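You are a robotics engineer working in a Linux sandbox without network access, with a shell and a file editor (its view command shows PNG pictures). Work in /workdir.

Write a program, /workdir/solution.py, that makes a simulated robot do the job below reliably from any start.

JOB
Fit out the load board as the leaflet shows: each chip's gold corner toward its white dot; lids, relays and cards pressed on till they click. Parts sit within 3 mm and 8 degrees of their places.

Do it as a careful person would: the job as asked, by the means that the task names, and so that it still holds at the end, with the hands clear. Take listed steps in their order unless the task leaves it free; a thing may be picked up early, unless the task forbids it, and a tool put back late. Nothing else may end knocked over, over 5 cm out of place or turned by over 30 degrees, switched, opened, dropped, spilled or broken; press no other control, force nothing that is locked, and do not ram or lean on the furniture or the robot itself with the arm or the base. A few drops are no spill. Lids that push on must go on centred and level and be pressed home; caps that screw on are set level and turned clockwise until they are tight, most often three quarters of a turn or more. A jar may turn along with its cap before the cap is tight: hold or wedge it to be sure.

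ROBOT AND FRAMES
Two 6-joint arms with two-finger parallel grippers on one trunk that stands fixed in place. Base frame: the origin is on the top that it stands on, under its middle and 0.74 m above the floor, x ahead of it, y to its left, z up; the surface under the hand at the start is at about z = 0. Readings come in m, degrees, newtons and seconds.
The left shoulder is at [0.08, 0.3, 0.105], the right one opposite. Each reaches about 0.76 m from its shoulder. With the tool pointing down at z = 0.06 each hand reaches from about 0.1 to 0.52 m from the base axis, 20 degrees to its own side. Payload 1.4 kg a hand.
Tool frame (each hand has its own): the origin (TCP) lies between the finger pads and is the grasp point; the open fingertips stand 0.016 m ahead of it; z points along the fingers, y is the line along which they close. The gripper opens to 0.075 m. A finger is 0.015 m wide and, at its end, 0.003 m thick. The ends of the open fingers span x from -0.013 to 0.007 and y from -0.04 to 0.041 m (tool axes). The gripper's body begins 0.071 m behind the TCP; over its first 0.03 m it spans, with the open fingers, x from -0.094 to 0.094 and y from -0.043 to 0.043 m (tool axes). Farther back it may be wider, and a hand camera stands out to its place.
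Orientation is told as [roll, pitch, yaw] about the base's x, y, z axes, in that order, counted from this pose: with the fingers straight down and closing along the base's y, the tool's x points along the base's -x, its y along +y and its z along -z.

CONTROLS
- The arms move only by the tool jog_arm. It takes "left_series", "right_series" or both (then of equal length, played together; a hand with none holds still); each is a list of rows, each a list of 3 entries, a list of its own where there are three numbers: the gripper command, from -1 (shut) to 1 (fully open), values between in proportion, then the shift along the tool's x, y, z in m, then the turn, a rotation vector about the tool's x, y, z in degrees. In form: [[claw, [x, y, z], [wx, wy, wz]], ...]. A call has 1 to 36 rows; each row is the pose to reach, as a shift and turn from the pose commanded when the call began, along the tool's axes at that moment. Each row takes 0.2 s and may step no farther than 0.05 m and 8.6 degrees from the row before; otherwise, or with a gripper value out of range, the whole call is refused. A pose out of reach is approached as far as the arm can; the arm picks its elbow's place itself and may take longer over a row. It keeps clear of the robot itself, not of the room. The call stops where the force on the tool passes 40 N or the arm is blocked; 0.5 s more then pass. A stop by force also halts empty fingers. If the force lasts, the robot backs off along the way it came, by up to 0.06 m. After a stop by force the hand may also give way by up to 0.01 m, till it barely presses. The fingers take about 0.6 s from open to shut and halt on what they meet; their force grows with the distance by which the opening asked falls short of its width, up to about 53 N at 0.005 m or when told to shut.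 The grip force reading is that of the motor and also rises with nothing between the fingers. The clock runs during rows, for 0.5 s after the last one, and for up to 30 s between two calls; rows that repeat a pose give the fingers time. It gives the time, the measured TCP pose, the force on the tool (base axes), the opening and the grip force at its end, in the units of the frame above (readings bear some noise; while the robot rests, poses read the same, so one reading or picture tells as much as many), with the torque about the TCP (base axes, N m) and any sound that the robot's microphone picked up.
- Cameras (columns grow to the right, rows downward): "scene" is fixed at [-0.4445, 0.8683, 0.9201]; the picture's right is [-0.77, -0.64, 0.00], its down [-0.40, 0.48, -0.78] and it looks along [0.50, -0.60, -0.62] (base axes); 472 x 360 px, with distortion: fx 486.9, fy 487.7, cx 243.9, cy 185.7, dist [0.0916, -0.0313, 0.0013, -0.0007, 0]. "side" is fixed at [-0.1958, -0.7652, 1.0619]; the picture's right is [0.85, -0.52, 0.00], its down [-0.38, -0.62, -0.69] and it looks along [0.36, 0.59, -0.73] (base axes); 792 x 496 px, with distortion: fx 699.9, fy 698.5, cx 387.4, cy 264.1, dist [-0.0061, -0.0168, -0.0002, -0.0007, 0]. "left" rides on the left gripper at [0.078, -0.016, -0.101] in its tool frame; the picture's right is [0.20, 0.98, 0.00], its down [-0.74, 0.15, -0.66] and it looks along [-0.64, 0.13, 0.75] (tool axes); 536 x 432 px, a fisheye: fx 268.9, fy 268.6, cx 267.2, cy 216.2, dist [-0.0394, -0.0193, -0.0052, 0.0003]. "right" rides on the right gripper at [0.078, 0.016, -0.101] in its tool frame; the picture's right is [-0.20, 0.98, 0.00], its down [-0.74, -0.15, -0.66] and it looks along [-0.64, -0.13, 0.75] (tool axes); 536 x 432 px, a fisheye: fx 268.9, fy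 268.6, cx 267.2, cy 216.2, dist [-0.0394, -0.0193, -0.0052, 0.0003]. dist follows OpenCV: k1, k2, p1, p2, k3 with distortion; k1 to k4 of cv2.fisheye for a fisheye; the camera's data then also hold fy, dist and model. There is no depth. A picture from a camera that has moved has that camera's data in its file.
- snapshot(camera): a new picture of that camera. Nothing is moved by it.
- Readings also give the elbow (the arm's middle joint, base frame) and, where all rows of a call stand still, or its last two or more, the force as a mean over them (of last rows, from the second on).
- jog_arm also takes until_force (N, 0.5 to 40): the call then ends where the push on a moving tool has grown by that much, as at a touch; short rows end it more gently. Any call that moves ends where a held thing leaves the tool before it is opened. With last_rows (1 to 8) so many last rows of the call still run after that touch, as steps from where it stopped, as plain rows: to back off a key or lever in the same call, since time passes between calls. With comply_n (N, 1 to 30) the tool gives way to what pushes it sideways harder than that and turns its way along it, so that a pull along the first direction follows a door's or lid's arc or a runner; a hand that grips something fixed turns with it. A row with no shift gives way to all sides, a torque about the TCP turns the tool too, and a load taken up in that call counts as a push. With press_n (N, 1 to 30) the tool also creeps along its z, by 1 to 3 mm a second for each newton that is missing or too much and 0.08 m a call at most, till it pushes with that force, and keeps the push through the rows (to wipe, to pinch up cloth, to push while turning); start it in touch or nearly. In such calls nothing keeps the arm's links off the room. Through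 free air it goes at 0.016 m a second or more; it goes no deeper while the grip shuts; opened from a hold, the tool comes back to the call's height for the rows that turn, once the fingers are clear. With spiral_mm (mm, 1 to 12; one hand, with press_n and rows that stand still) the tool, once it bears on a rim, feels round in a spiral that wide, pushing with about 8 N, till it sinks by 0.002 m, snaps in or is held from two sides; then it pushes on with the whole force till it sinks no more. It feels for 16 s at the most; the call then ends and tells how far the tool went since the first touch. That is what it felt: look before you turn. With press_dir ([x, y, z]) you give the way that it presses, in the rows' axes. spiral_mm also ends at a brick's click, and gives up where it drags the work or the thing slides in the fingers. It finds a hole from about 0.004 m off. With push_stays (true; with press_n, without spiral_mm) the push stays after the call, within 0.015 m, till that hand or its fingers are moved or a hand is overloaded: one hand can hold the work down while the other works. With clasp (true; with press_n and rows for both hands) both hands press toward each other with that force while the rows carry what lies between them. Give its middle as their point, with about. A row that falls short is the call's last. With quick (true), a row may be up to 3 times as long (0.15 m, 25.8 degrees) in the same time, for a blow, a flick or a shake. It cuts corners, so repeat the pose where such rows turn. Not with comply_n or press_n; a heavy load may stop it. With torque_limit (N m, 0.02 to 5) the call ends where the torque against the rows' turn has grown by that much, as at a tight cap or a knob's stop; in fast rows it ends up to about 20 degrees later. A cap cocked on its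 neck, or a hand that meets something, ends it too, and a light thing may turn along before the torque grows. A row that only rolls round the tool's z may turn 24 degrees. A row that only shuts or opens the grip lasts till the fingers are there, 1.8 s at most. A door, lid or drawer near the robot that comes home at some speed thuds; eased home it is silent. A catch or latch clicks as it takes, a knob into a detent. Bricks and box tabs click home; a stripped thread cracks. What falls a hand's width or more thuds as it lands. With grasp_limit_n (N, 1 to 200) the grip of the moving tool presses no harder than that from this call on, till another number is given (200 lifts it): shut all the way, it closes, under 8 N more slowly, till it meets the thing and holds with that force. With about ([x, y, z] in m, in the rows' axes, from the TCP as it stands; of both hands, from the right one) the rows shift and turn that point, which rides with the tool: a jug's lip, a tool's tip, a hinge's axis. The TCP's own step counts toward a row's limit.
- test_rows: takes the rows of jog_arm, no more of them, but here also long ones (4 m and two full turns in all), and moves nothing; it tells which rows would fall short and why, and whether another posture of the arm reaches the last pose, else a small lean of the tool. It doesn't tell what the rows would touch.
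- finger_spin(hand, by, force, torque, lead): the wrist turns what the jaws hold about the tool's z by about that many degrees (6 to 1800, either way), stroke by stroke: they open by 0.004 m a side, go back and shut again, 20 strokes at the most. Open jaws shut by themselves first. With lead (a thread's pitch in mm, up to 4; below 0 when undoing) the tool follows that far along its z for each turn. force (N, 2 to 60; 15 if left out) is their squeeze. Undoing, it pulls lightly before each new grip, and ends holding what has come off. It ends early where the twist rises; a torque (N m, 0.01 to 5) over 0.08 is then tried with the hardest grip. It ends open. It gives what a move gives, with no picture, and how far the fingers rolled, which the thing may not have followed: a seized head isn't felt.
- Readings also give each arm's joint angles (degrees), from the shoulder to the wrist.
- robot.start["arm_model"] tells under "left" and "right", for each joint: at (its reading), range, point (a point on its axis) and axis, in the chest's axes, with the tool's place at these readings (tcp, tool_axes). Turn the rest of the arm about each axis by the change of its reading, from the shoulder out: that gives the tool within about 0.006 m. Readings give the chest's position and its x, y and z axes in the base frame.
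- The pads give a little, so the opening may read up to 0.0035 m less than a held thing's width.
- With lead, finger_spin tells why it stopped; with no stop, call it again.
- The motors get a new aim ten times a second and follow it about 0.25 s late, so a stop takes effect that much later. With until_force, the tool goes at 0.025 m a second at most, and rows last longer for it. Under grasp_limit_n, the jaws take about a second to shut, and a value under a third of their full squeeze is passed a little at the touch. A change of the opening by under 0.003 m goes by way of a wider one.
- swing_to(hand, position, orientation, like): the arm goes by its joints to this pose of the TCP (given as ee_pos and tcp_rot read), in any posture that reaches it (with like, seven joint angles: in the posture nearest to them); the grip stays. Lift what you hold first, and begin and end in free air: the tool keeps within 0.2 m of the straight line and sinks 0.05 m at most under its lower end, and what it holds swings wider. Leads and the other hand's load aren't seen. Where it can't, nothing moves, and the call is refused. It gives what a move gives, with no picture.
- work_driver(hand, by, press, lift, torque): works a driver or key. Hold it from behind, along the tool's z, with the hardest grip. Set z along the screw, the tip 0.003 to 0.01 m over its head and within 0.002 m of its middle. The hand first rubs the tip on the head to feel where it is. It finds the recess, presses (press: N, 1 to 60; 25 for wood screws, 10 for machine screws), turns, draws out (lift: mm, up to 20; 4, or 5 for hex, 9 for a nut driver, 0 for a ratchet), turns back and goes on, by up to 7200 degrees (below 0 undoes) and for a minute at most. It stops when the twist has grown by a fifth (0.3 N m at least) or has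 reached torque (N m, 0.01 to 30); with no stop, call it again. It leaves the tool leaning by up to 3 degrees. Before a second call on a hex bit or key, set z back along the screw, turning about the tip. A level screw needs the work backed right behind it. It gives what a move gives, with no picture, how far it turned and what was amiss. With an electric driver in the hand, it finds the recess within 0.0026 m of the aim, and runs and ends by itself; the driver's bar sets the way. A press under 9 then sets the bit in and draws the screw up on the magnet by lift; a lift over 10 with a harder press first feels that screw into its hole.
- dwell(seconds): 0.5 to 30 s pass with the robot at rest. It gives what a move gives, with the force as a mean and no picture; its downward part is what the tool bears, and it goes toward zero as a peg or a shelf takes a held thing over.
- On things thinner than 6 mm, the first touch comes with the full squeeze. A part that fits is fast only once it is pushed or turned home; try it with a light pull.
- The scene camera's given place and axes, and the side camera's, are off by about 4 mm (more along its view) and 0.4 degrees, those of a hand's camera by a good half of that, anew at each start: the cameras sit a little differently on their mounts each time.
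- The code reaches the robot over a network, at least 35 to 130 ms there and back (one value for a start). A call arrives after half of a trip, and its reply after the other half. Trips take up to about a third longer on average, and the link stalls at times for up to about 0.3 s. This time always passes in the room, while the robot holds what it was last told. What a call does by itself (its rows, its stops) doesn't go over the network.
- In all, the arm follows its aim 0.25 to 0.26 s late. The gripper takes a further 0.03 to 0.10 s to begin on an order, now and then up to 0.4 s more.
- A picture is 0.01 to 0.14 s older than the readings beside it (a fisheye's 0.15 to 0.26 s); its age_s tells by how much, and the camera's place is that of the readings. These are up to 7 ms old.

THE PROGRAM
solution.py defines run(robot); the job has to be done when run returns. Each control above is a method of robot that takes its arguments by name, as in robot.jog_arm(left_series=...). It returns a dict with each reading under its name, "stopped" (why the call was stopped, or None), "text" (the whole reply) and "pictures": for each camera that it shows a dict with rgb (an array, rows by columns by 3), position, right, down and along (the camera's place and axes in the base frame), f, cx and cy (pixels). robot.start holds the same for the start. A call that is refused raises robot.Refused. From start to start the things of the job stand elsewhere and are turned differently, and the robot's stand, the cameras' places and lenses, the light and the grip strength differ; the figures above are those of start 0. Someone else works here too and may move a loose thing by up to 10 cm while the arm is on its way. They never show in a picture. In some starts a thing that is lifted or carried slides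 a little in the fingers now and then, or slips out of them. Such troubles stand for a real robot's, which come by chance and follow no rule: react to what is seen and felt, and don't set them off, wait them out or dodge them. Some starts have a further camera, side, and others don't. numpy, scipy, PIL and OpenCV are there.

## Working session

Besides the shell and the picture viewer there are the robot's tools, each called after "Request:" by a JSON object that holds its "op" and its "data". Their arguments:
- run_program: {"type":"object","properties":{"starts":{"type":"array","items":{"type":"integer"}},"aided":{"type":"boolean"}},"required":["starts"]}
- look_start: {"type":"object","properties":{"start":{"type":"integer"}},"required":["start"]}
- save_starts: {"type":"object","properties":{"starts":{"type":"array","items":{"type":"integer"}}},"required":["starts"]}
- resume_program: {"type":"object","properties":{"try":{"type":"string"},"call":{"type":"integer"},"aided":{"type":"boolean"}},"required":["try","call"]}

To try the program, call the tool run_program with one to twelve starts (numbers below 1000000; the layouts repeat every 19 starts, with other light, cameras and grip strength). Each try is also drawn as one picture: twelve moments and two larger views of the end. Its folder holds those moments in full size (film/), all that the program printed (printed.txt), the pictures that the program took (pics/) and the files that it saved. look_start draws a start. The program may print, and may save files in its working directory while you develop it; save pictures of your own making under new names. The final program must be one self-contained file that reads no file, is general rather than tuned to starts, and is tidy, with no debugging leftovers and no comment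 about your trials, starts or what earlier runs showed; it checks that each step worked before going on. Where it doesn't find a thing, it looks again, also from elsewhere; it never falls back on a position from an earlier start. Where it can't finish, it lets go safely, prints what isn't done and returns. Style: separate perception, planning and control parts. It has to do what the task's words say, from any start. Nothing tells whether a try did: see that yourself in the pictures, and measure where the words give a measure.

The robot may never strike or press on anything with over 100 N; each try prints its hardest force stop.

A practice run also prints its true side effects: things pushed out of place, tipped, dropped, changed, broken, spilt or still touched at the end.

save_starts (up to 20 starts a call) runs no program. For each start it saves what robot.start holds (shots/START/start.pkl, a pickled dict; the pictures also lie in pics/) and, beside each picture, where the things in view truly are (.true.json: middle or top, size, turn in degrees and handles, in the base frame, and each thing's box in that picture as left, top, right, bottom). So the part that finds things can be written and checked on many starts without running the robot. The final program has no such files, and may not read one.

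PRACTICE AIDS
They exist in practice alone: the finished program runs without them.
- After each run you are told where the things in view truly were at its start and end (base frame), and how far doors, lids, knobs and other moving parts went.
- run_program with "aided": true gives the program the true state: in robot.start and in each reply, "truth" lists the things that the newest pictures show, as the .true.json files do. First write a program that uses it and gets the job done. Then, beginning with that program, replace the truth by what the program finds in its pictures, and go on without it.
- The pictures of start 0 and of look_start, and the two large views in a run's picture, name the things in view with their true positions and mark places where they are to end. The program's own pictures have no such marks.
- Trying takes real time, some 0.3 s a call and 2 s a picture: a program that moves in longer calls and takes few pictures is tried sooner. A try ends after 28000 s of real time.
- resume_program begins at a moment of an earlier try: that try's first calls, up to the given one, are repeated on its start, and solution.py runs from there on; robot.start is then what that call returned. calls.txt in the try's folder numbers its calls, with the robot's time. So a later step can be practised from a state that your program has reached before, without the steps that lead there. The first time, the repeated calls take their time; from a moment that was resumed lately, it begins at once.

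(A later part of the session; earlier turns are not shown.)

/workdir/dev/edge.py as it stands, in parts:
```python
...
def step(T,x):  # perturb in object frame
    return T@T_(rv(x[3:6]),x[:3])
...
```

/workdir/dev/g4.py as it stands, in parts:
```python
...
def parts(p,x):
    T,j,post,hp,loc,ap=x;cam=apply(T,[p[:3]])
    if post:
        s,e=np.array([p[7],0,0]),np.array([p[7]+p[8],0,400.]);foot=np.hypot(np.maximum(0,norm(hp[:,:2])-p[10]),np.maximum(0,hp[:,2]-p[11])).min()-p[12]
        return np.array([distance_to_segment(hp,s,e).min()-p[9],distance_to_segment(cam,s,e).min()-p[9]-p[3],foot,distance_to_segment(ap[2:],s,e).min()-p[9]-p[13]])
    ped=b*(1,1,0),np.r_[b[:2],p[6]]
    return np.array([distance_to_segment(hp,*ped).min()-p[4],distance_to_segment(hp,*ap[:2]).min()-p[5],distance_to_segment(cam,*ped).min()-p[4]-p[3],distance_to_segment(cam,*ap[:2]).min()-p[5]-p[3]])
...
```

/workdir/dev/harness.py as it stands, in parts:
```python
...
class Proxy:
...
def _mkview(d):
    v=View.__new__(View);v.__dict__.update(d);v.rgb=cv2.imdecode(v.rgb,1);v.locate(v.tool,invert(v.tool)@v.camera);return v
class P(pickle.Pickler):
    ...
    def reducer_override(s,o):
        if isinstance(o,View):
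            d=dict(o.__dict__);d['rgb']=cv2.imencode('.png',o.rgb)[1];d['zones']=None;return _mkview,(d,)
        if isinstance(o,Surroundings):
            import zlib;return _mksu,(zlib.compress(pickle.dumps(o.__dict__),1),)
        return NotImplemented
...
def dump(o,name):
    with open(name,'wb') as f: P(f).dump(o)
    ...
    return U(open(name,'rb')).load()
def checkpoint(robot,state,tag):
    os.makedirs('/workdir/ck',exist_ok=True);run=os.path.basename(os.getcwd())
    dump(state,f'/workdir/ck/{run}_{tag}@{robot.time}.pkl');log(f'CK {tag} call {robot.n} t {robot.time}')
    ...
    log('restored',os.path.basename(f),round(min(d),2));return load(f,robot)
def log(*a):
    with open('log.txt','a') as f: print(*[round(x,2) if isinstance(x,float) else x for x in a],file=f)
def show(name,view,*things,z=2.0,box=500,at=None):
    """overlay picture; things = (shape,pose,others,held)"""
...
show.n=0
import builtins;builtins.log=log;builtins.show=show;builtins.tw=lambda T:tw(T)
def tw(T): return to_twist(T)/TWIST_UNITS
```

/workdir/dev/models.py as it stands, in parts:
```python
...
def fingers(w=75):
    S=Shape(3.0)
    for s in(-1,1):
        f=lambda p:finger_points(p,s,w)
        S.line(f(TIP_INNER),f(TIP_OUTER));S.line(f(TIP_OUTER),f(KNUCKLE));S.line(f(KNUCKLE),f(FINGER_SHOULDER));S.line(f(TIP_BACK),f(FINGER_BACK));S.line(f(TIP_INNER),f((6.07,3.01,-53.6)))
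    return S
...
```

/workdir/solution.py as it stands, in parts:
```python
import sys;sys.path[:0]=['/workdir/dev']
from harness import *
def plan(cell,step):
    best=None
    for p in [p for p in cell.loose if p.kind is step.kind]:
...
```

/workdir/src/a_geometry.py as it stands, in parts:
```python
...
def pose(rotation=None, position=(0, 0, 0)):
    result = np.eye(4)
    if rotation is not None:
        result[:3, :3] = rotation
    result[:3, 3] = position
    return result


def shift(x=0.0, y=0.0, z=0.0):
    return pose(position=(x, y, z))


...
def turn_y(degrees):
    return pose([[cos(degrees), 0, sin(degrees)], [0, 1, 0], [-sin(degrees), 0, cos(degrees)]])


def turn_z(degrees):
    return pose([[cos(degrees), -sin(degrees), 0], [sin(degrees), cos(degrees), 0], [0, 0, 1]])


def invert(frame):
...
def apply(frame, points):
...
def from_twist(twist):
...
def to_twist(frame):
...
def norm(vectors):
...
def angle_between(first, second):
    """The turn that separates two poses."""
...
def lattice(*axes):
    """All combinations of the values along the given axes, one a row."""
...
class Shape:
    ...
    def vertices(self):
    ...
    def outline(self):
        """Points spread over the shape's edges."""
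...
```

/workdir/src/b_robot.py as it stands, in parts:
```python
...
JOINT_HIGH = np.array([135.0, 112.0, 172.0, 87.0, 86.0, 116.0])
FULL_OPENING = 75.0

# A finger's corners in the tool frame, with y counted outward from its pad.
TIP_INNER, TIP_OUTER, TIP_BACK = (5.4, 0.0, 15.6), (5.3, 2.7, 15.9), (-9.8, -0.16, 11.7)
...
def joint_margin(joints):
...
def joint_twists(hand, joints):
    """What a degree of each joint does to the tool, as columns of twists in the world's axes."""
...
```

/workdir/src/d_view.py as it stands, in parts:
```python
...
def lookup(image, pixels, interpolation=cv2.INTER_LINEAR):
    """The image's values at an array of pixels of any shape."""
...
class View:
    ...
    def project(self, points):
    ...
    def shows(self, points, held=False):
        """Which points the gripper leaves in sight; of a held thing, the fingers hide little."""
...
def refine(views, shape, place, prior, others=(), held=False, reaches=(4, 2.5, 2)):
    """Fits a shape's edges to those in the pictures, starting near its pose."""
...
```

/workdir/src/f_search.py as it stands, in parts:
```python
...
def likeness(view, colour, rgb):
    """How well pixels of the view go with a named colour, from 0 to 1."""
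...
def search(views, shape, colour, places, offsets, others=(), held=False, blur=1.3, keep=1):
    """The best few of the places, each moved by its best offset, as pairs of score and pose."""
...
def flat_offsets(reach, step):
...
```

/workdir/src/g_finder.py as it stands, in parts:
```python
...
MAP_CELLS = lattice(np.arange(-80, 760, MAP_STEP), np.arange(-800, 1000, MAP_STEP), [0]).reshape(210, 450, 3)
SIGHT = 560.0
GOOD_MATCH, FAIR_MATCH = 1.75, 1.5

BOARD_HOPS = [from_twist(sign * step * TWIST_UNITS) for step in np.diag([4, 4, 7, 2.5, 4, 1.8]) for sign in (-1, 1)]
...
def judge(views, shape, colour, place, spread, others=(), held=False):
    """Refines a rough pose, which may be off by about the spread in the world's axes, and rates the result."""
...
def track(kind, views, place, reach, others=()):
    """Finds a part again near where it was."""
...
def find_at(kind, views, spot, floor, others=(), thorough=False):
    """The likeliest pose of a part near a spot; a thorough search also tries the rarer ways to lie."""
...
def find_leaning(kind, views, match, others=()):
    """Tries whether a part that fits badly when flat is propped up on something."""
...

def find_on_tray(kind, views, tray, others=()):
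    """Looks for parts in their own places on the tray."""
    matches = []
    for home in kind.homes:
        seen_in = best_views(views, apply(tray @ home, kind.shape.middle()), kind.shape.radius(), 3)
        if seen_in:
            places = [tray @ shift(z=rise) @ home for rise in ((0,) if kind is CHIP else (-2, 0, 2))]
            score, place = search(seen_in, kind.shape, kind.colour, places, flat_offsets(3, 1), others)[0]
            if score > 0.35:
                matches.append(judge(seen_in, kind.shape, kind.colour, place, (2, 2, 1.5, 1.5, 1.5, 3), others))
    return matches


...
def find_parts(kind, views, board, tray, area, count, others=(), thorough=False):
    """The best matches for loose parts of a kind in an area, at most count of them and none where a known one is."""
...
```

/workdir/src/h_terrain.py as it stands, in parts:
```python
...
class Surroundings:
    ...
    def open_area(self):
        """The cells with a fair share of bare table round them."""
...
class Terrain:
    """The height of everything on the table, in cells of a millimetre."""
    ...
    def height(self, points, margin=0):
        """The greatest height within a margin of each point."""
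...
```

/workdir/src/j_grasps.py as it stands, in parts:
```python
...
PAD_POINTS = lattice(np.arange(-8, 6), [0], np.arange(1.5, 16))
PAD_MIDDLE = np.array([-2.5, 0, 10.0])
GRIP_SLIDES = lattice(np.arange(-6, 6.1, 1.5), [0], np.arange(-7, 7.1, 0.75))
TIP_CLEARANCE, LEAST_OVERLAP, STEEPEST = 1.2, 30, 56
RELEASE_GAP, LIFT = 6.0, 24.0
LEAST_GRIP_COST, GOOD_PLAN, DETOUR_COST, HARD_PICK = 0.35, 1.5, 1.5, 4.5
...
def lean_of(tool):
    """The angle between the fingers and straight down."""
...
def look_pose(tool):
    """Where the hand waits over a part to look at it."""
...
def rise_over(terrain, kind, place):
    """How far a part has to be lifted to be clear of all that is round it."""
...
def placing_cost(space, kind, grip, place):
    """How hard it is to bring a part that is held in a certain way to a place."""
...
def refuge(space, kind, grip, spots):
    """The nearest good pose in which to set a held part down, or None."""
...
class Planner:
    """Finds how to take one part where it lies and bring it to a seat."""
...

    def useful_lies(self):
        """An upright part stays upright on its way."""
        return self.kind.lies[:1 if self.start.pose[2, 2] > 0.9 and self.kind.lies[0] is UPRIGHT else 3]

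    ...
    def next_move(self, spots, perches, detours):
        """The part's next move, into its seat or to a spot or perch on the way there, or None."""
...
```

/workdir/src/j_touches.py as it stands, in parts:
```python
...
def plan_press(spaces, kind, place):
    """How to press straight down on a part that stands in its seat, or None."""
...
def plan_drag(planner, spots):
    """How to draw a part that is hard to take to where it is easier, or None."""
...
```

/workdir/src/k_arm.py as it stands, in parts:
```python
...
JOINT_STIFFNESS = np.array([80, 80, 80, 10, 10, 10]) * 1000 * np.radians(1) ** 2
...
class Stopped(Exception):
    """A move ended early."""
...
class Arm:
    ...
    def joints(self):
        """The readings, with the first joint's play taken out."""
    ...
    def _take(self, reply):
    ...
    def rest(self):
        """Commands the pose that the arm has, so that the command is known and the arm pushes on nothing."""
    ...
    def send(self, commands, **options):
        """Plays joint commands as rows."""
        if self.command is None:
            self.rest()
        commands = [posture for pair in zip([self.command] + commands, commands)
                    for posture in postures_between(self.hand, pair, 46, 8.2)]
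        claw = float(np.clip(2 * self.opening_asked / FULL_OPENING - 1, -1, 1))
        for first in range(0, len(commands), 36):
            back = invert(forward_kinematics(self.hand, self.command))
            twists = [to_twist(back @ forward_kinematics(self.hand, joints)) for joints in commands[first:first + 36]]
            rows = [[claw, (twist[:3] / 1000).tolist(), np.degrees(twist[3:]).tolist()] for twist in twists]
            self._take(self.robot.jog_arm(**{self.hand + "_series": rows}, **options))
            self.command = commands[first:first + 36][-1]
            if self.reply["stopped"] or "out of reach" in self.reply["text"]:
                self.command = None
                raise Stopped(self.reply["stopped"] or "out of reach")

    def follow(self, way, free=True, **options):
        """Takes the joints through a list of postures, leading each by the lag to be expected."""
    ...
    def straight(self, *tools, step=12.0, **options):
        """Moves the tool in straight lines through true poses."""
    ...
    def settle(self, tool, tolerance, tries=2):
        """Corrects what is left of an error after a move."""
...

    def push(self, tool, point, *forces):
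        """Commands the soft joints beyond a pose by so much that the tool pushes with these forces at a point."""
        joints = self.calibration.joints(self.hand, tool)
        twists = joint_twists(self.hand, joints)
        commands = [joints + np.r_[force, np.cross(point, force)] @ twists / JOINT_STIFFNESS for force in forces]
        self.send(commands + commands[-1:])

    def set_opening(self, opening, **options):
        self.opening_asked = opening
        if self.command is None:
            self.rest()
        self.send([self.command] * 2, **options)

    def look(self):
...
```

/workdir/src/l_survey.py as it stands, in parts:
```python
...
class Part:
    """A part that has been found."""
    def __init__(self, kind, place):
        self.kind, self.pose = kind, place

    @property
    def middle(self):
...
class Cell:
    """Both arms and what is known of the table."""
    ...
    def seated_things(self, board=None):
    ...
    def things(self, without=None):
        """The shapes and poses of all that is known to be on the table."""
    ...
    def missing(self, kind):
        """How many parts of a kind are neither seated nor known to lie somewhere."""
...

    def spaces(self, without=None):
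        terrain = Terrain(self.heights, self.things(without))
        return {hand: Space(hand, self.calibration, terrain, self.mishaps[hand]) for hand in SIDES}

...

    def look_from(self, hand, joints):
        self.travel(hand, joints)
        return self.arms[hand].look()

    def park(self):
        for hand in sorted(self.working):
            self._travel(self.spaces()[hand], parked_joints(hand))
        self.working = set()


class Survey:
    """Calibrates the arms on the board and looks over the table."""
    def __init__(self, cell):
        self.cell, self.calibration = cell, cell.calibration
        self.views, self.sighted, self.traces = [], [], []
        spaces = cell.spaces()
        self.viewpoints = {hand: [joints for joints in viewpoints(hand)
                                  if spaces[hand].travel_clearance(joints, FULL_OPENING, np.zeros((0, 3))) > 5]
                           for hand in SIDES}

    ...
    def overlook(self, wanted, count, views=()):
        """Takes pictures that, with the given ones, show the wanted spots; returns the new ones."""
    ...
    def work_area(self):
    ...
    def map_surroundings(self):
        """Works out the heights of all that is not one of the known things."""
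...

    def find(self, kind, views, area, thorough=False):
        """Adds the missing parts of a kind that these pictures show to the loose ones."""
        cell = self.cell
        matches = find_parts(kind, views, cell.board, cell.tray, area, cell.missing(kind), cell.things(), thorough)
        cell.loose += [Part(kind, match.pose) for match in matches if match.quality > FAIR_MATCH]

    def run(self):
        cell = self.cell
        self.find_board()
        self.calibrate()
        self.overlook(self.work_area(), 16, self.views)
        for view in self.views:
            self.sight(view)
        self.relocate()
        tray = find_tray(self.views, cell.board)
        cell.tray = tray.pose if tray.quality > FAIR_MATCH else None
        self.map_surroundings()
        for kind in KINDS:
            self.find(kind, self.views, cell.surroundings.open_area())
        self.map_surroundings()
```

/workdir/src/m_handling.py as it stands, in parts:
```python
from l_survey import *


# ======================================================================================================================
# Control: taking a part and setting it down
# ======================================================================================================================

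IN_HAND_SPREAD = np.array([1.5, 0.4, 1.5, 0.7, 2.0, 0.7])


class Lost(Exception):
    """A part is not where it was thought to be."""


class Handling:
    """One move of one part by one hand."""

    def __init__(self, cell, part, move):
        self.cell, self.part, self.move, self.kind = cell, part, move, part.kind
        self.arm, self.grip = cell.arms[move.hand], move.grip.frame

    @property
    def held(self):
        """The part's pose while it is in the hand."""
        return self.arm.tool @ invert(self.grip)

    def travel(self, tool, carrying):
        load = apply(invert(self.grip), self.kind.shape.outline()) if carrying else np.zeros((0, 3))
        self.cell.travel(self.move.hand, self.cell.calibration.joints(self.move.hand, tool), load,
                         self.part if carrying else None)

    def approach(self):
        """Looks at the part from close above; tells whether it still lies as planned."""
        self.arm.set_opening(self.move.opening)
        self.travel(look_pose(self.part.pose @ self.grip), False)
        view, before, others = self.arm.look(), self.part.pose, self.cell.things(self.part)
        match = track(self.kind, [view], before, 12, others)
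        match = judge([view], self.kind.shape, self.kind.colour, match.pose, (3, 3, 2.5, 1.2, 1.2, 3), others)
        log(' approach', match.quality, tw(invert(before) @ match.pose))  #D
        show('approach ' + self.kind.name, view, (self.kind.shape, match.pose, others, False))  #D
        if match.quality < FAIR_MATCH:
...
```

```bash
cd /workdir; python - <<'E'
p='src/k_arm.py';s=open(p).read()
s=s.replace('''            self._take(self.robot.jog_arm(**{self.hand + "_series": rows}, **options))
            self.command = commands[first:first + 36][-1]
''','''            try:
                self._take(self.robot.jog_arm(**{self.hand + "_series": rows}, **options))
            except self.robot.Refused as refusal:
                raise Stopped(f"a move was refused: {refusal}") from refusal
            self.command = commands[first:first + 36][-1]
''')
a=s.index('    def push(self');b=s.index('    def set_opening')
s=s[:a]+'''    def push(self, point, force):
        """Shifts the command by so much that the soft joints push with this much more force at a point."""
        torques = np.r_[force, np.cross(point, force)] @ joint_twists(self.hand, self.readings)
        self.send([self.command + share * torques / JOINT_STIFFNESS for share in (0.5, 1, 1)])

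    def relax(self):
        """Takes the command back to where the arm is."""
        self.follow([self.joints], free=False)

    def feel_round(self, direction, force, width):
        """Presses on in a direction and feels for a hole in a spiral."""
        self.send([self.command] * 2, press_n=force, spiral_mm=width, press_dir=(direction @ self.tool[:3, :3]).tolist())
        self.rest()

'''+s[b:]
open(p,'w').write(s)

open('src/m_handling.py','w').write('''from l_survey import *


# ======================================================================================================================
# Control: taking a part, setting it down and seating it
# ======================================================================================================================

DOWN = np.array([0.0, 0.0, -1.0])
CLICK = "heard: snap"
PRESS_STEP, PRESS_STEPS = 4.0, 7


class Lost(Exception):
    """A part is not where it was thought to be."""


def press_till_click(arm, point, steps):
    """Pushes down at a point, harder and harder, till a catch is heard to take; tells whether it was."""
    for _ in range(steps):
        if CLICK in arm.sounds:
            break
        arm.push(point, PRESS_STEP * DOWN)
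        log('   press', arm.tool[:3, 3], arm.reply[arm.hand + '_wrist_force'], CLICK in arm.sounds)  #D
    return CLICK in arm.sounds


class Errand:
    """Work of one hand on one part."""

    def __init__(self, cell, part, hand):
        self.cell, self.part, self.kind, self.hand, self.arm = cell, part, part.kind, hand, cell.arms[hand]
        self.view = None

    def travel(self, tool):
        self.cell.travel(self.hand, self.cell.calibration.joints(self.hand, tool))

    def rise(self, height):
        """Lifts the tool straight up, as far as the arm reaches."""
        reachable = [shift(z=step) @ self.arm.tool for step in np.linspace(height, 0, 8)]
        self.arm.straight(next((tool for tool in reachable
                                if joint_margin(self.cell.calibration.joints(self.hand, tool)) > 0), reachable[-1]))

    def inspect(self, tool, opening):
        """Looks at the part from close by; tells whether it lies about as it was thought to."""
        self.arm.set_opening(opening)
        self.travel(tool)
        self.view, before = self.arm.look(), self.part.pose
        match = look_closely(self.kind, self.view, before, self.cell.things(self.part))
        log(' inspect', match.quality, tw(invert(before) @ match.pose) if match.pose is not None else '')  #D
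        show('inspect ' + self.kind.name, self.view, (self.kind.shape, before if match.pose is None else match.pose, self.cell.things(self.part), False))  #D
        if match.quality < FAIR_MATCH:
            raise Lost(f"the {self.kind.name} is not where it was seen")
        self.part.pose = match.pose
        return norm(match.pose[:3, 3] - before[:3, 3]) < 8 and angle_between(match.pose, before) < 6


class Touching(Errand):
    """Presses on a part or drags it with the fingertips."""

    def __init__(self, cell, part, touch):
        super().__init__(cell, part, touch.hand)
        self.touch = touch

    def drag(self):
        before, way = self.part.middle, self.touch.way
        if not self.inspect(shift(z=LIFT + 10) @ self.touch.tool, self.touch.opening):
            return
        tool = pose(position=self.part.middle - before) @ self.touch.tool
        self.arm.straight(shift(z=8) @ tool, shift(z=2) @ tool)
        self.arm.settle(shift(z=2) @ tool, 1.2)
        self.arm.straight(shift(z=-11) @ tool, free=False)
        start = self.arm.tool
        log(' touched', tw(invert(tool) @ start), self.arm.reply[self.hand + '_wrist_force'])  #D
        self.arm.follow([self.cell.calibration.joints(self.hand, pose(position=share * way + 11 * DOWN) @ tool)
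                         for share in np.linspace(0.05, 1.1, int(norm(way) / 6))], free=False)
        self.part.pose = pose(position=(self.arm.tool - start)[:3, 3] * (1, 1, 0)) @ self.part.pose
        log(' dragged', (self.arm.tool - start)[:3, 3], way)  #D
        self.arm.relax()
        self.rise(LIFT + 10)

    def press(self):
        """Presses a part home; tells whether it clicked."""
        tool = self.touch.tool
        self.arm.set_opening(self.touch.opening)
        self.travel(shift(z=LIFT) @ tool)
        self.view = self.arm.look()
        board = locate_board(self.view, self.cell.board, self.cell.things()[1:])
        tool = (self.cell.board if board is None else board) @ invert(self.cell.board) @ tool
        self.arm.straight(shift(z=10) @ tool)
        self.arm.settle(shift(z=10) @ tool, 0.8)
        self.arm.sounds = ""
        self.arm.straight(shift(z=-3) @ tool, free=False)
        clicked = press_till_click(self.arm, apply(self.arm.tool, (0, 0, TIP_INNER[2])), PRESS_STEPS)
        self.arm.relax()
        self.rise(LIFT + 10)
        return clicked


class Handling(Errand):
    """Takes a part and brings it to its seat or to a place on the way."""

    def __init__(self, cell, part, move):
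        super().__init__(cell, part, move.hand)
        self.move, self.grip, self.width = move, move.grip.frame, move.grip.hold.width
        self.board, self.gripping = cell.board, False

    @property
    def held(self):
        """The part's pose while it is in the hand."""
        return self.arm.tool @ invert(self.grip)

    @property
    def holding(self):
        return self.gripping and self.arm.opening > self.width - 5

    def check_hold(self):
        self.part.pose = self.held
        if not self.holding:
            raise Lost(f"the {self.kind.name} slipped out of the fingers")

    def carry(self, place):
        """Takes the part through free air to a pose."""
        load = apply(invert(self.grip), self.kind.shape.outline())
        self.cell.travel(self.hand, self.cell.calibration.joints(self.hand, place @ self.grip), load, self.part)
        self.check_hold()

    def approach(self):
        return self.inspect(look_pose(self.part.pose @ self.move.skew @ self.grip), self.move.opening)

    def take(self):
        place = self.part.pose @ self.move.skew
        tool, rise = place @ self.grip, rise_over(self.cell.terrain(self.part), self.kind, place)
        self.arm.straight(shift(z=14) @ tool, shift(z=1) @ tool)
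        self.arm.settle(tool, 0.8)
        log(' down', tw(invert(tool) @ self.arm.tool))  #D
        if norm(self.arm.tool[:3, 3] - tool[:3, 3]) > 3.5:
            raise Stopped("the fingers met something")
        self.arm.set_opening(0)
        log(' closed', self.arm.opening, tw(invert(tool) @ self.arm.tool))  #D
        if not -4.5 < self.arm.opening - self.width < 2.5 + angle_between(self.move.skew, np.eye(4)) / 3:
            raise Stopped("the fingers missed the part")
        slide = to_twist(invert(tool) @ self.arm.tool) * (1, 0, 1, 0, 1, 0)
        self.grip, self.gripping = self.grip @ from_twist(slide), True
        self.rise(rise + 6)
        self.check_hold()

    def sight_held(self):
        """Takes a picture and learns from it how the part sits in the fingers."""
        self.view = self.arm.look()
        fit = locate_held(self.kind, self.view, self.held)
        log('  held', fit.support, fit.count, tw(invert(self.arm.tool @ pose(position=PAD_MIDDLE)) @ fit.pose @ invert(self.held) @ self.arm.tool @ pose(position=PAD_MIDDLE)))  #D
        if fit.support > HELD_SUPPORT:
            self.grip = invert(fit.pose) @ self.arm.tool

    def release(self, rise):
        self.arm.relax()
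        self.part.pose, self.gripping = self.held, False
        self.arm.set_opening(self.arm.opening + RELEASE_GAP + 1)
        self.rise(rise)

    def set_down(self, place):
        rise = rise_over(self.cell.terrain(self.part), self.kind, place)
        self.carry(shift(z=rise) @ place)
        self.sight_held()
        show('stage ' + self.kind.name, self.view, (self.kind.shape, self.held, (), True))  #D
        self.arm.straight(shift(z=5) @ place @ self.grip)
        self.arm.settle(shift(z=5) @ place @ self.grip, 1.5, 1)
        self.arm.straight(shift(z=-4) @ place @ self.grip, free=False)
        log(' set down', tw(invert(place) @ self.held), (self.held - place)[:3, 3])  #D
        self.check_hold()
        if self.held[2, 3] - place[2, 3] > 7:
            raise Stopped("the spot is taken")
        self.release(rise + 10)
        self.part.pose = pose(position=(self.part.pose - place)[:3, 3] * (1, 1, 0)) @ place

    def offset(self, seat):
        """Where the held part is, from its seat, in the board's axes."""
        return (invert(self.board) @ self.held - seat)[:3, 3]

    def over(self, seat, height):
        """The tool's pose with the part at a height over its seat."""
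        return self.board @ shift(z=height) @ seat @ self.grip

    def line_up(self, seat, height):
        """Brings the part to a height right over its seat, as seen in pictures of both."""
        for looks in range(1, 5):
            self.sight_held()
            others = self.cell.seated_things(self.board) + [(self.kind.shape, self.held)]
            board = locate_board(self.view, self.board, others)
            log('  board', None if board is None else tw(invert(self.board) @ board))  #D
            self.board = self.board if board is None else board
            show('seat ' + self.kind.name, self.view, (self.kind.shape, self.held, (), True), (BOARD, self.board, others, False), z=1.6)  #D
            tool = self.over(seat, height)
            space = self.cell.spaces(self.part)[self.hand]
            if placing_cost(space, self.kind, self.move.grip._replace(frame=self.grip), self.cell.board @ seat) == np.inf:
                raise Stopped("the part has turned in the fingers")
            before = norm(self.offset(seat)[:2])
            for _ in range(3):
                if norm(self.offset(seat)[:2]) > 0.45 or angle_between(self.arm.tool, tool) > 1 or self.offset(seat)[2] > height + 2:
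                    self.arm.straight(shift(z=4) @ tool, tool)
                    log('  now', self.offset(seat), angle_between(self.arm.tool, tool))  #D
            self.check_hold()
            if looks > 1 and before < 1.5:
                break

    def enter(self, seat, entry):
        """Lowers the part past its seat's rim or pins, feeling for the way in if need be; tells whether it is in."""
        inside_below = entry - min(3.5, entry / 2)
        self.arm.straight(self.over(seat, max(-2, entry - 9)), step=3, free=False)
        log('  in', self.offset(seat), entry, self.arm.reply[self.hand + '_wrist_force'])  #D
        if self.offset(seat)[2] > inside_below:
            self.arm.push(self.held[:3, 3], PRESS_STEP * DOWN)
            log('  pushed', self.offset(seat), self.arm.reply[self.hand + '_wrist_force'])  #D
        if self.offset(seat)[2] > inside_below:
            self.arm.feel_round(DOWN, 5, 3)
            log('  spiral', self.offset(seat), self.arm.reply[self.hand + '_wrist_force'])  #D
        self.check_hold()
        return self.offset(seat)[2] < inside_below

    def seat(self, step):
        """Puts the part in its seat and lets go; tells whether it clicked."""
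        seat = invert(self.cell.board) @ self.move.goal
        entry = self.kind.entry - step.seat[2, 3]
        self.carry(self.board @ shift(z=entry + 12) @ seat)
        for attempt in range(3):
            self.line_up(seat, entry + 2.5)
            self.arm.sounds = ""
            if self.enter(seat, entry):
                break
            self.arm.straight(self.over(seat, entry + 8))
        else:
            raise Stopped("the part does not go in")
        self.arm.straight(self.over(seat, -3), step=6, free=False)
        log('  home', self.offset(seat), self.arm.reply[self.hand + '_wrist_force'])  #D
        if self.kind.clicks:
            press_till_click(self.arm, self.held[:3, 3], PRESS_STEPS if lean_of(self.arm.tool) < 25 else 2)
        for _ in range(0 if self.kind.clicks else 3):
            if self.offset(seat)[2] > 1.2:
                self.arm.push(self.held[:3, 3], PRESS_STEP * DOWN)
                log('  pushed', self.offset(seat), self.arm.reply[self.hand + '_wrist_force'])  #D
        self.check_hold()
        if self.offset(seat)[2] > (entry - 3 if self.kind.clicks else 3):
            raise Stopped("the part does not go home")
        self.release(entry + 24)
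        log('  released', (invert(self.board) @ self.part.pose - seat)[:3, 3], CLICK in self.arm.sounds)  #D
        self.part.pose = self.cell.board @ seat
        return CLICK in self.arm.sounds

    def give_up(self, spots):
        """Leaves the part in a safe place and takes the hand away."""
        self.arm.relax()
        if not self.holding:
            self.gripping = False
            self.arm.set_opening(self.move.opening)
            self.rise(LIFT + 10)
            return
        self.rise(max(0, rise_over(self.cell.terrain(self.part), self.kind, self.held)))
        self.check_hold()
        place = refuge(self.cell.spaces(self.part)[self.hand], self.kind, self.move.grip._replace(frame=self.grip), spots)
        self.set_down(self.origin if place is None else place)
''')

p='src/g_finder.py';s=open(p).read()
s=s.replace('''def find_on_tray(''','''def gold_corner_turned(views, place):
    """A chip's pose, turned by the quarter turns that put its gold corner where the pictures show it."""
    patch = lattice((-11, -9, -7), (7, 9, 11), [5])
    options = [place @ turn_z(turn) for turn in (0, 90, 180, 270)]
    return max(options, key=lambda option: sum(
        np.mean(likeness(view, "gold", lookup(view.rgb, view.project(apply(option, patch)))) * view.shows(apply(option, patch)))
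        for view in views))


def look_closely(kind, view, place, others):
    """A part's pose in a picture taken from close by, given roughly where it lies."""
    match = track(kind, [view], place, 12, others)
    if kind is CHIP:
        match = match._replace(pose=gold_corner_turned([view], match.pose))
    match = judge([view], kind.shape, kind.colour, match.pose, (3, 3, 2.5, 1.2, 1.2, 3), others)
    if match.quality < GOOD_MATCH:
        floor = max(0.0, apply(place, kind.shape.vertices())[:, 2].min())
        spot = apply(place, kind.shape.middle()) * (1, 1, 0)
        for other in [find_at(kind, [view], spot, height, others, True) for height in {0.0, floor * (floor > 6)}]:
            match = other if other.quality > match.quality + 0.1 else match
    return find_leaning(kind, [view], match, others) if 0.8 < match.quality < GOOD_MATCH else match


def locate_board(view, place, others):
    """The board's pose in a picture taken from close by, or None."""
    prior = Prior(place, place, (4, 4, 4, 1.5, 1.5, 1.5))
    fit = refine([view], BOARD, place, prior, others, reaches=(7, 4, 2.5, 2))
    for hop in BOARD_HOPS:
        if fit.support < 0.75:
            fit = max(fit, refine([view], BOARD, place @ hop, prior, others, reaches=(7, 4, 2.5, 2)),
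                      key=lambda fit: fit.support)
    log('  board fit', fit.support, fit.count)  #D
    return fit.pose if fit.support > 0.6 and fit.count > 80 else None


def locate_held(kind, view, place):
    """Fits a part in the fingers, between which it may have slid or swung."""
    pads = view.tool @ pose(position=PAD_MIDDLE)

    def fitted(guess):
        return refine([view], kind.shape, guess, Prior(guess, pads, (1.5, 0.4, 1.5, 0.7, 2.0, 0.7)), held=True)

    fit = fitted(place)
    if fit.support < 0.7:
        swung = [pads @ turn_y(tilt) @ invert(pads) @ place for tilt in range(-24, 25, 4)]
        slides = lattice(np.arange(-9, 9.1, 1), [0], np.arange(-5, 10.1, 1)) @ pads[:3, :3].T
        for _, guess in search([view], kind.shape, kind.colour, swung, slides, held=True, keep=5):
            fit = max(fit, fitted(guess), key=lambda fit: fit.support)
    return fit


def find_on_tray(''').replace("GOOD_MATCH, FAIR_MATCH = 1.75, 1.5","GOOD_MATCH, FAIR_MATCH, HELD_SUPPORT = 1.75, 1.5, 0.55")
open(p,'w').write(s)
p='src/j_grasps.py';s=open(p).read()
s=s.replace("PAD_MIDDLE = np.array([-2.5, 0, 10.0])\n","")
open(p,'w').write(s)
p='src/b_robot.py';s=open(p).read()
s=s.replace("FULL_OPENING = 75.0\n","FULL_OPENING = 75.0\nPAD_MIDDLE = np.array([-2.5, 0, 10.0])\n")
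open(p,'w').write(s)

p='src/l_survey.py';s=open(p).read()
s=s.replace('''        self.kind, self.pose = kind, place
''','''        self.kind, self.pose = kind, place
        self.detours = 0
''')
s=s.replace('''    def spaces(self, without=None):
        terrain = Terrain(self.heights, self.things(without))
''','''    def terrain(self, without=None):
        return Terrain(self.heights, self.things(without))

    def free_spots(self, without=None):
        return free_spots(self.surroundings, self.terrain(without), self.board, 16)

    def spaces(self, without=None):
        terrain = self.terrain(without)
''')
s=s.replace('''        self.views, self.sighted, self.traces = [], [], []
''','''        self.views, self.sighted, self.traces, self.decoys = [], [], [], []
''')
a=s.index('    def find(self, kind');b=s.index('    def run(self)')
s=s[:a]+'''    def find(self, kind, views, area, least=FAIR_MATCH, thorough=False):
        """Adds the missing parts of a kind that these pictures show to the loose ones."""
        cell = self.cell
        matches = find_parts(kind, views, cell.board, cell.tray, area, cell.missing(kind), cell.things() + self.decoys, thorough)
        log(' find', kind.name, [(round(m.quality, 2), apply(m.pose, kind.shape.middle()).round().tolist(), round(m.pose[2, 2], 2)) for m in matches]) if thorough or any(m.quality < GOOD_MATCH for m in matches) or len(matches) < cell.missing(kind) else 0  #D
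        cell.loose += [Part(kind, match.pose) for match in matches if match.quality > least]

    def hunt(self, kind, spot=None, views=()):
        """Looks for the missing parts of a kind: in the pictures at hand, round a spot, then all over the table."""
        cell, views = self.cell, list(views)
        rounds = [(self.work_area(), 14, True, GOOD_MATCH), (self.work_area(), 0, True, FAIR_MATCH)]
        if spot is not None:
            near = spot * (1, 1, 0) + flat_offsets(130, 26)
            rounds = [(near, 0, norm(MAP_CELLS - near.mean(0)) < 140, GOOD_MATCH),
                      (near, 3, norm(MAP_CELLS - near.mean(0)) < 170, GOOD_MATCH)] + rounds
        for wanted, count, area, least in rounds:
            if cell.missing(kind) and count:
                self.cell.set_hands_free()
                views += self.overlook(wanted, count, views)
            if cell.missing(kind) and views:
                self.find(kind, views, area & cell.surroundings.open_area(), least, thorough=True)
        self.map_surroundings()

'''+s[b:]
s=s.replace('''    def look_from(self''','''    def set_hands_free(self):
        """Opens the fingers, so that they leave the cameras' sight clear."""
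        for hand in sorted(self.working):
            self.arms[hand].set_opening(FULL_OPENING)

    def look_from(self''')
open(p,'w').write(s)
E
```

```text
(no output)
```

```bash
cd /workdir; python - <<'E'
p='src/l_survey.py';s=open(p).read()
a=s.index('    def set_hands_free');b=s.index('    def park(self')
s=s[:a]+'''    def look_from(self, hand, joints):
        self.travel(hand, joints)
        if self.arms[hand].opening_asked < FULL_OPENING:
            self.arms[hand].set_opening(FULL_OPENING)
        return self.arms[hand].look()

'''+s[b:]
s=s.replace('''                self.cell.set_hands_free()
''','')
open(p,'w').write(s)

p='src/m_handling.py';s=open(p).read()
s=s.replace("self.board, self.gripping = cell.board, False","self.board, self.origin, self.gripping = cell.board, part.pose, False")
a=s.index('    def give_up')
s=s[:a]+'''    def give_up(self):
        """Leaves the part in a safe place and takes the hand away."""
        if not self.holding:
            if self.arm.opening > 3:
                self.arm.set_opening(max(self.move.opening, self.arm.opening))
            super().give_up()
            return
        self.arm.relax()
        self.rise(max(0, rise_over(self.cell.terrain(self.part), self.kind, self.held)))
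        place = refuge(self.cell.spaces(self.part)[self.hand], self.kind, self.move.grip._replace(frame=self.grip),
                       self.cell.free_spots(self.part))
        self.set_down(self.origin if place is None else place)
'''
s=s.replace('''    def inspect(self''','''    def give_up(self):
        self.arm.relax()
        self.rise(np.clip(70 - self.arm.tool[2, 3], 10, 40))

    def inspect(self''')
s=s.replace('''        tool, rise = place @ self.grip,''','''        self.origin = place
        tool, rise = place @ self.grip,''')
open(p,'w').write(s)

p='src/g_finder.py';s=open(p).read()
s=s.replace('''def locate_held(''','''def sits_in_seat(step, view, board, seated):
    """Whether a picture shows a part in its seat, the right way round; seated holds the steps done before."""
    kind = step.kind

    def things(place, steps):
        return [(other.kind.shape, place @ other.seat) for other in steps]

    seen = locate_board(view, board, things(board, seated + [step]))
    board = board if seen is None else seen
    seat, others = board @ step.seat, [(BOARD, board)] + things(board, seated)
    match = judge([view], kind.shape, kind.colour, seat, (2, 2, 2.5, 2.5, 2.5, 3), others)
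    place = gold_corner_turned([view], match.pose) if kind is CHIP else match.pose
    error = to_twist(invert(seat) @ place) / TWIST_UNITS
    log(' SEAT', step.name, match.quality, error)  #D
    show('done ' + kind.name, view, (kind.shape, match.pose, others, False))  #D
    return match.quality > SEATED_MATCH and norm(error[:3]) < 2.5 and norm(error[3:5 if kind.symmetry == ROUND else 6]) < 6


def locate_held(''').replace("GOOD_MATCH, FAIR_MATCH, HELD_SUPPORT = 1.75, 1.5, 0.55","GOOD_MATCH, FAIR_MATCH, SEATED_MATCH, HELD_SUPPORT = 1.75, 1.5, 1.2, 0.55")
open(p,'w').write(s)

open('src/n_job.py','w').write('''from m_handling import *


# ======================================================================================================================
# Control: the job
# ======================================================================================================================

MOVES_PER_STEP = 14


class Job:
    """Works through the leaflet's steps."""

    def __init__(self, robot):
        self.cell = Cell(robot)
        self.survey = Survey(self.cell)

    def spaces(self, without):
        return {hand: space for hand, space in self.cell.spaces(without).items() if hand in self.cell.hands}

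    def choose(self, step):
        """The part to go for next, and the move or drag to make with it."""
        cell = self.cell
        planners = {part: Planner(self.spaces(part), step.kind, part.pose, cell.board @ step.seat)
                    for part in cell.loose if part.kind is step.kind}
        for part in sorted(planners, key=lambda part: planners[part].promise() - part.detours):
            action = plan_action(planners[part], cell.free_spots(part), cell.tray, part.detours)
            if action:
                return part, action
        return None, None

    def confirm(self, step, view):
        """Whether a step's part shows in its seat, in this picture or else in one from elsewhere."""
        seated = [other for other in self.cell.seated.values() if other is not step]
        if sits_in_seat(step, view, self.cell.board, seated):
            return True
        return any(sits_in_seat(step, other, self.cell.board, seated)
                   for other in self.survey.overlook(apply(self.cell.board @ step.seat, flat_offsets(40, 20)), 2))

    def press_home(self, step, part):
        """Presses on a part that stands in its seat till it clicks; returns a picture of the result."""
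        for _ in range(2):
            touch = plan_press(self.spaces(part), step.kind, part.pose)
            if touch is None:
                raise Stopped("the part cannot be pressed")
            log(' top press', touch.hand, touch.cost)  #D
            errand = Touching(self.cell, part, touch)
            if errand.press():
                break
        return errand.arm.look()

    def bring(self, step, errand):
        """Makes one move with a part."""
        part, move = errand.part, errand.move
        if not errand.approach():
            return
        errand.take()
        if not move.final:
            errand.set_down(move.goal)
            part.detours += 1
            return
        clicked = errand.seat(step)
        errand.view = errand.arm.look()
        if step.kind.clicks and not clicked:
            errand.view = self.press_home(step, part)
        if not self.confirm(step, errand.view):
            raise Lost(f"the {step.kind.name} does not sit in its seat")
        self.cell.loose.remove(part)
        self.cell.seated[step.name] = step

    def advance(self, step):
        """Makes the next move toward a step, and recovers if it goes wrong."""
        part, action = self.choose(step)
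        if part is None:
            log('NO PLAN', [p.middle for p in self.cell.loose if p.kind is step.kind])  #D
            self.cell.loose = [other for other in self.cell.loose if other.kind is not step.kind]
            self.survey.hunt(step.kind)
            return
        log(step.name, 'at', part.middle.round(), action.hand, round(action.cost, 1), 'DRAG %s' % action.way if isinstance(action, Touch) else ('final' if action.final else 'stage %s' % action.goal[:3, 3].round(), round(lean_of(part.pose @ action.skew @ action.grip.frame)), round(lean_of(action.goal @ action.grip.frame)), action.grip.hold.width, action.opening))  #D
        errand = (Touching if isinstance(action, Touch) else Handling)(self.cell, part, action)
        try:
            if isinstance(action, Touch):
                errand.drag()
            else:
                self.bring(step, errand)
        except (Stopped, Lost) as trouble:
            log('TROUBLE', repr(trouble))  #D
            self.recover(errand, trouble)

    def recover(self, errand, trouble):
        """Clears the hand, and looks for the part if it is no longer known where it is."""
        lost = isinstance(trouble, Lost) or errand.dropped
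        if not lost:
            self.cell.mishaps[errand.hand].append(errand.aim)
        for _ in range(3):
            try:
                errand.give_up()
                break
            except (Stopped, Lost) as again:
                log('TROUBLE again', repr(again))  #D
                lost = lost or errand.dropped
        if lost:
            self.cell.loose.remove(errand.part)
            self.survey.hunt(errand.kind, errand.part.middle, [errand.arm.look()])

    def do(self, step):
        for _ in range(MOVES_PER_STEP):
            if step.name not in self.cell.seated and (step.base is None or step.base in self.cell.seated):
                try:
                    self.advance(step)
                except Stopped as trouble:
                    log('TROUBLE outside', repr(trouble))  #D
                    print(f"{step.name}: {trouble}")

    def work(self):
        if self.cell.board is None:
            self.survey.run()
            checkpoint(self, 'survey')  #D
        for step in STEPS:
            if step.name not in self.cell.seated:
                self.do(step)
                checkpoint(self, str(STEPS.index(step)), step)  #D

    def finish(self):
        """Takes the hands out of the way, and tells what is left undone."""
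        try:
            self.cell.park()
        except Stopped as trouble:
            print(f"The arms could not be parked: {trouble}")
        undone = [step.name for step in STEPS if step.name not in self.cell.seated]
        print("Not done: " + ", ".join(undone) if undone else "The board is fitted out.")


def run(robot):
    job = Job(robot)
    try:
        job.work()
    except (Unfinished, Stopped) as trouble:
        print(f"The job had to be broken off: {trouble}")
    job.finish()
''')
p='src/j_grasps.py';s=open(p).read()
s=s.replace('''    def useful_lies(self''','''    def promise(self):
        """A rough cost by which to choose among like parts."""
        return self.direct.cost if self.direct else 10 + min(self.pick_cost, 10)

    def useful_lies(self''')
open(p,'w').write(s)
p='src/j_touches.py';s=open(p).read()
s+='''

def plan_action(planner, spots, tray, detours):
    """The next move or drag of a part, or None."""
    homes = [tray @ home for home in CHIP.homes] if planner.kind is CHIP and tray is not None else []
    perches = [place for place in homes if planner.terrain.height(place[:3, 3]) < PEDESTAL_TOP + 2]
    drag = plan_drag(planner, spots) if HARD_PICK < planner.pick_cost < np.inf and detours < 3 else None
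    return drag or planner.next_move(spots, perches, detours) or plan_drag(planner, spots)
'''
open(p,'w').write(s)

p='src/m_handling.py';s=open(p).read()
s=s.replace('''        self.view = None

    def travel(self, tool):
''','''        self.view, self.aim = None, self.arm.tool

    @property
    def dropped(self):
        return False

    def travel(self, tool):
''')
s=s.replace('''        before, way = self.part.middle, self.touch.way
''','''        before, way, self.aim = self.part.middle, self.touch.way, self.touch.tool
        self.part.detours += 1
''')
s=s.replace('''    def check_hold(self):
        self.part.pose = self.held
        if not self.holding:
''','''    @property
    def dropped(self):
        return self.gripping and not self.holding

    def check_hold(self):
        self.part.pose = self.held
        if not self.holding:
''')
s=s.replace('''        load = apply(invert(self.grip), self.kind.shape.outline())
''','''        load = apply(invert(self.grip), self.kind.shape.outline())
''')
s=s.replace('''        return self.inspect(look_pose(self.part.pose @ self.move.skew @ self.grip), self.move.opening)''','''        self.aim = self.part.pose @ self.move.skew @ self.grip
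        return self.inspect(look_pose(self.aim), self.move.opening)''')
s=s.replace('''        rise = rise_over(self.cell.terrain(self.part), self.kind, place)
        self.carry(''','''        rise, self.aim = rise_over(self.cell.terrain(self.part), self.kind, place), place @ self.grip
        self.carry(''')
s=s.replace('''        seat = invert(self.cell.board) @ self.move.goal
''','''        seat, self.aim = invert(self.cell.board) @ self.move.goal, self.move.goal @ self.grip
''')
s=s.replace('''        if not self.holding:
            if self.arm.opening > 3:''','''        if self.gripping:
            self.part.pose = self.held
        if not self.holding:
            if self.arm.opening > 3:''')
open(p,'w').write(s)

p='dev/harness.py';s=open(p).read()
a=s.index('def checkpoint(');b=s.index('def log(')
s=s[:a]+'''def checkpoint(job,tag,step=None):
    robot=job.cell.arms['left'].robot;run=os.path.basename(os.getcwd())
    if step is not None:
        nm={'chip':'set-up chip','red card':'red plug-in card','yellow card':'yellow plug-in card'}.get(step.kind.name,step.kind.name);c=apply(job.cell.board@step.seat,step.kind.shape.middle())
        ts=[t for t in robot.truth if t['name']==nm]
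        if ts: t=min(ts,key=lambda t:norm(np.array(t['centre'])*1000-c));log(' TRUTH',(np.array(t['centre'])*1000-c).round(),t['yaw'],t['tilt'],t.get('foot_top_z'))
    os.makedirs('/workdir/ck/views',exist_ok=True);dump(job,f'/workdir/ck/{run}_{tag}@{robot.time}.pkl');log(f'CK {tag} call {robot.n} t {robot.time} cpu {time.process_time():.0f}')
def restore(robot):
    st=robot.start
    if st['time']<1: return None
    s=os.getcwd().split('start')[-1];fs=sorted(glob.glob(f'/workdir/ck/*_start{s}_*@*.pkl'))[::-1]
    d=[abs(float(f.split('@')[1][:-4])-st['time']) for f in fs];f=fs[int(np.argmin(d))]
    log('restored',os.path.basename(f),round(min(d),2));return load(f,robot)
def dev_run(robot,upto=16):
    robot=Proxy(robot);job=restore(robot)
    if job is None: job=Job(robot)
    elif isinstance(job,Survey): s=job;job=Job.__new__(Job);job.survey=s;job.cell=s.cell;s.decoys=[];s.cell.mishaps={h:[] for h in SIDES};[setattr(p,'detours',0) for p in s.cell.loose]
    robot.n=getattr(job,'calls',0);job.work();job.finish()
'''+s[b:]
s=s.replace('''            d=dict(o.__dict__);d['rgb']=cv2.imencode('.png',o.rgb)[1];d['zones']=None;return _mkview,(d,)''','''            import hashlib;d=dict(o.__dict__);n='/workdir/ck/views/'+hashlib.md5(o.rgb.tobytes()).hexdigest()+'.png'
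            if not os.path.exists(n): cv2.imwrite(n,o.rgb)
            d['rgb']=n;d['zones']=None;return _mkview,(d,)''').replace("v.rgb=cv2.imdecode(v.rgb,1)","v.rgb=cv2.imread(v.rgb) if isinstance(v.rgb,str) else cv2.imdecode(v.rgb,1)")
s=s.replace("builtins.log=log;","builtins.log=log;builtins.checkpoint=checkpoint;")
s=s.replace("dump(job,f'/workdir/ck/{run}_{tag}","job.calls=robot.n;dump(job,f'/workdir/ck/{run}_{tag}")
s=s.replace("s.cell.mishaps={h:[] for h in SIDES};","s.cell.mishaps={h:[] for h in SIDES};job.calls={'0':52,'1':54,'9':53,'4':43}[os.getcwd().split('start')[-1]];")
open(p,'w').write(s)
open('solution.py','w').write('''import sys;sys.path[:0]=['/workdir/dev']
from harness import dev_run
def run(robot): dev_run(robot)
''')
E
df -h /workdir | tail -1; du -sh runs ck; ls -la ck | head -5; python -c "
import sys;sys.path[:0]=['/workdir/dev']
import harness"
```

```text
/dev/vda        252G  2.5G   79G   4% /
614M	runs
102M	ck
total 103720
drwxr-xr-x  2 agent agent     4096 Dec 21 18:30 .
drwxr-xr-x 10 agent agent     4096 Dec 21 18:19 ..
-rw-r--r--  1 agent agent 10379943 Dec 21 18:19 014_start0_survey@109.5.pkl
-rw-r--r--  1 agent agent 10689062 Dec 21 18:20 014_start1_survey@117.5.pkl
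```

Request:
{"op": "resume_program", "data": {"try": "014_start1", "call": 54, "aided": true}}

```text
start 1: the program ran to its end; ended at 1154 s after 626 calls; force stops 0; side effects: none; picture: runs/022_start1/film.png
truly, at the start (base frame, m): contact block middle [0.285, 0.311, 0.009], turned 99.0 degrees; chip nest middle [0.142, 0.125, 0.007], turned -151.0 degrees; set-up chip middle [0.297, -0.258, 0.025], turned -90.0 degrees; heat sink middle [0.392, -0.121, 0.014], turned -3.0 degrees; contact block middle [0.187, 0.321, 0.009], turned 45.0 degrees; chip nest middle [0.39, 0.371, 0.007], turned 82.0 degrees; set-up chip middle [0.297, -0.306, 0.025], turned 0.0 degrees; heat sink middle [0.161, -0.345, 0.014], turned 141.0 degrees; socket lid middle [0.412, 0.022, 0.005], turned -71.0 degrees; socket lid middle [0.305, 0.207, 0.005], turned 162.0 degrees; orange relay middle [0.538, -0.315, 0.015], turned 60.0 degrees; white relay middle [0.181, -0.27, 0.015], turned -87.0 degrees; orange relay middle [0.089, -0.112, 0.015], turned -18.0 degrees; orange relay middle [0.262, -0.403, 0.015], turned 134.0 degrees; red plug-in card middle [0.352, -0.412, 0.004], turned -17.0 degrees; yellow plug-in card middle [0.149, -0.114, 0.004], turned 75.0 degrees
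truly, at the end (base frame, m): contact block middle [0.264, -0.069, 0.022], turned 91.0 degrees; chip nest middle [0.264, 0.019, 0.03], turned -90.0 degrees; set-up chip middle [0.264, 0.019, 0.033], turned -90.0 degrees; heat sink middle [0.264, 0.019, 0.049], turned 26.0 degrees; contact block middle [0.264, 0.019, 0.022], turned 90.0 degrees; chip nest middle [0.264, -0.069, 0.03], turned 91.0 degrees; set-up chip middle [0.264, -0.069, 0.033], turned -90.0 degrees; heat sink middle [0.264, -0.069, 0.049], turned 143.0 degrees; socket lid middle [0.264, -0.069, 0.041], turned -90.0 degrees; socket lid middle [0.264, 0.019, 0.041], turned 90.0 degrees; orange relay middle [0.33, -0.082, 0.03], turned 90.0 degrees; white relay middle [0.33, -0.006, 0.03], turned -90.0 degrees; orange relay middle [0.33, 0.032, 0.029], turned 90.0 degrees; orange relay middle [0.33, -0.044, 0.029], turned 91.0 degrees; red plug-in card middle [0.288, 0.076, 0.028], turned 90.0 degrees; yellow plug-in card middle [0.289, -0.119, 0.024], turned 89.0 degrees
The board is fitted out.
```

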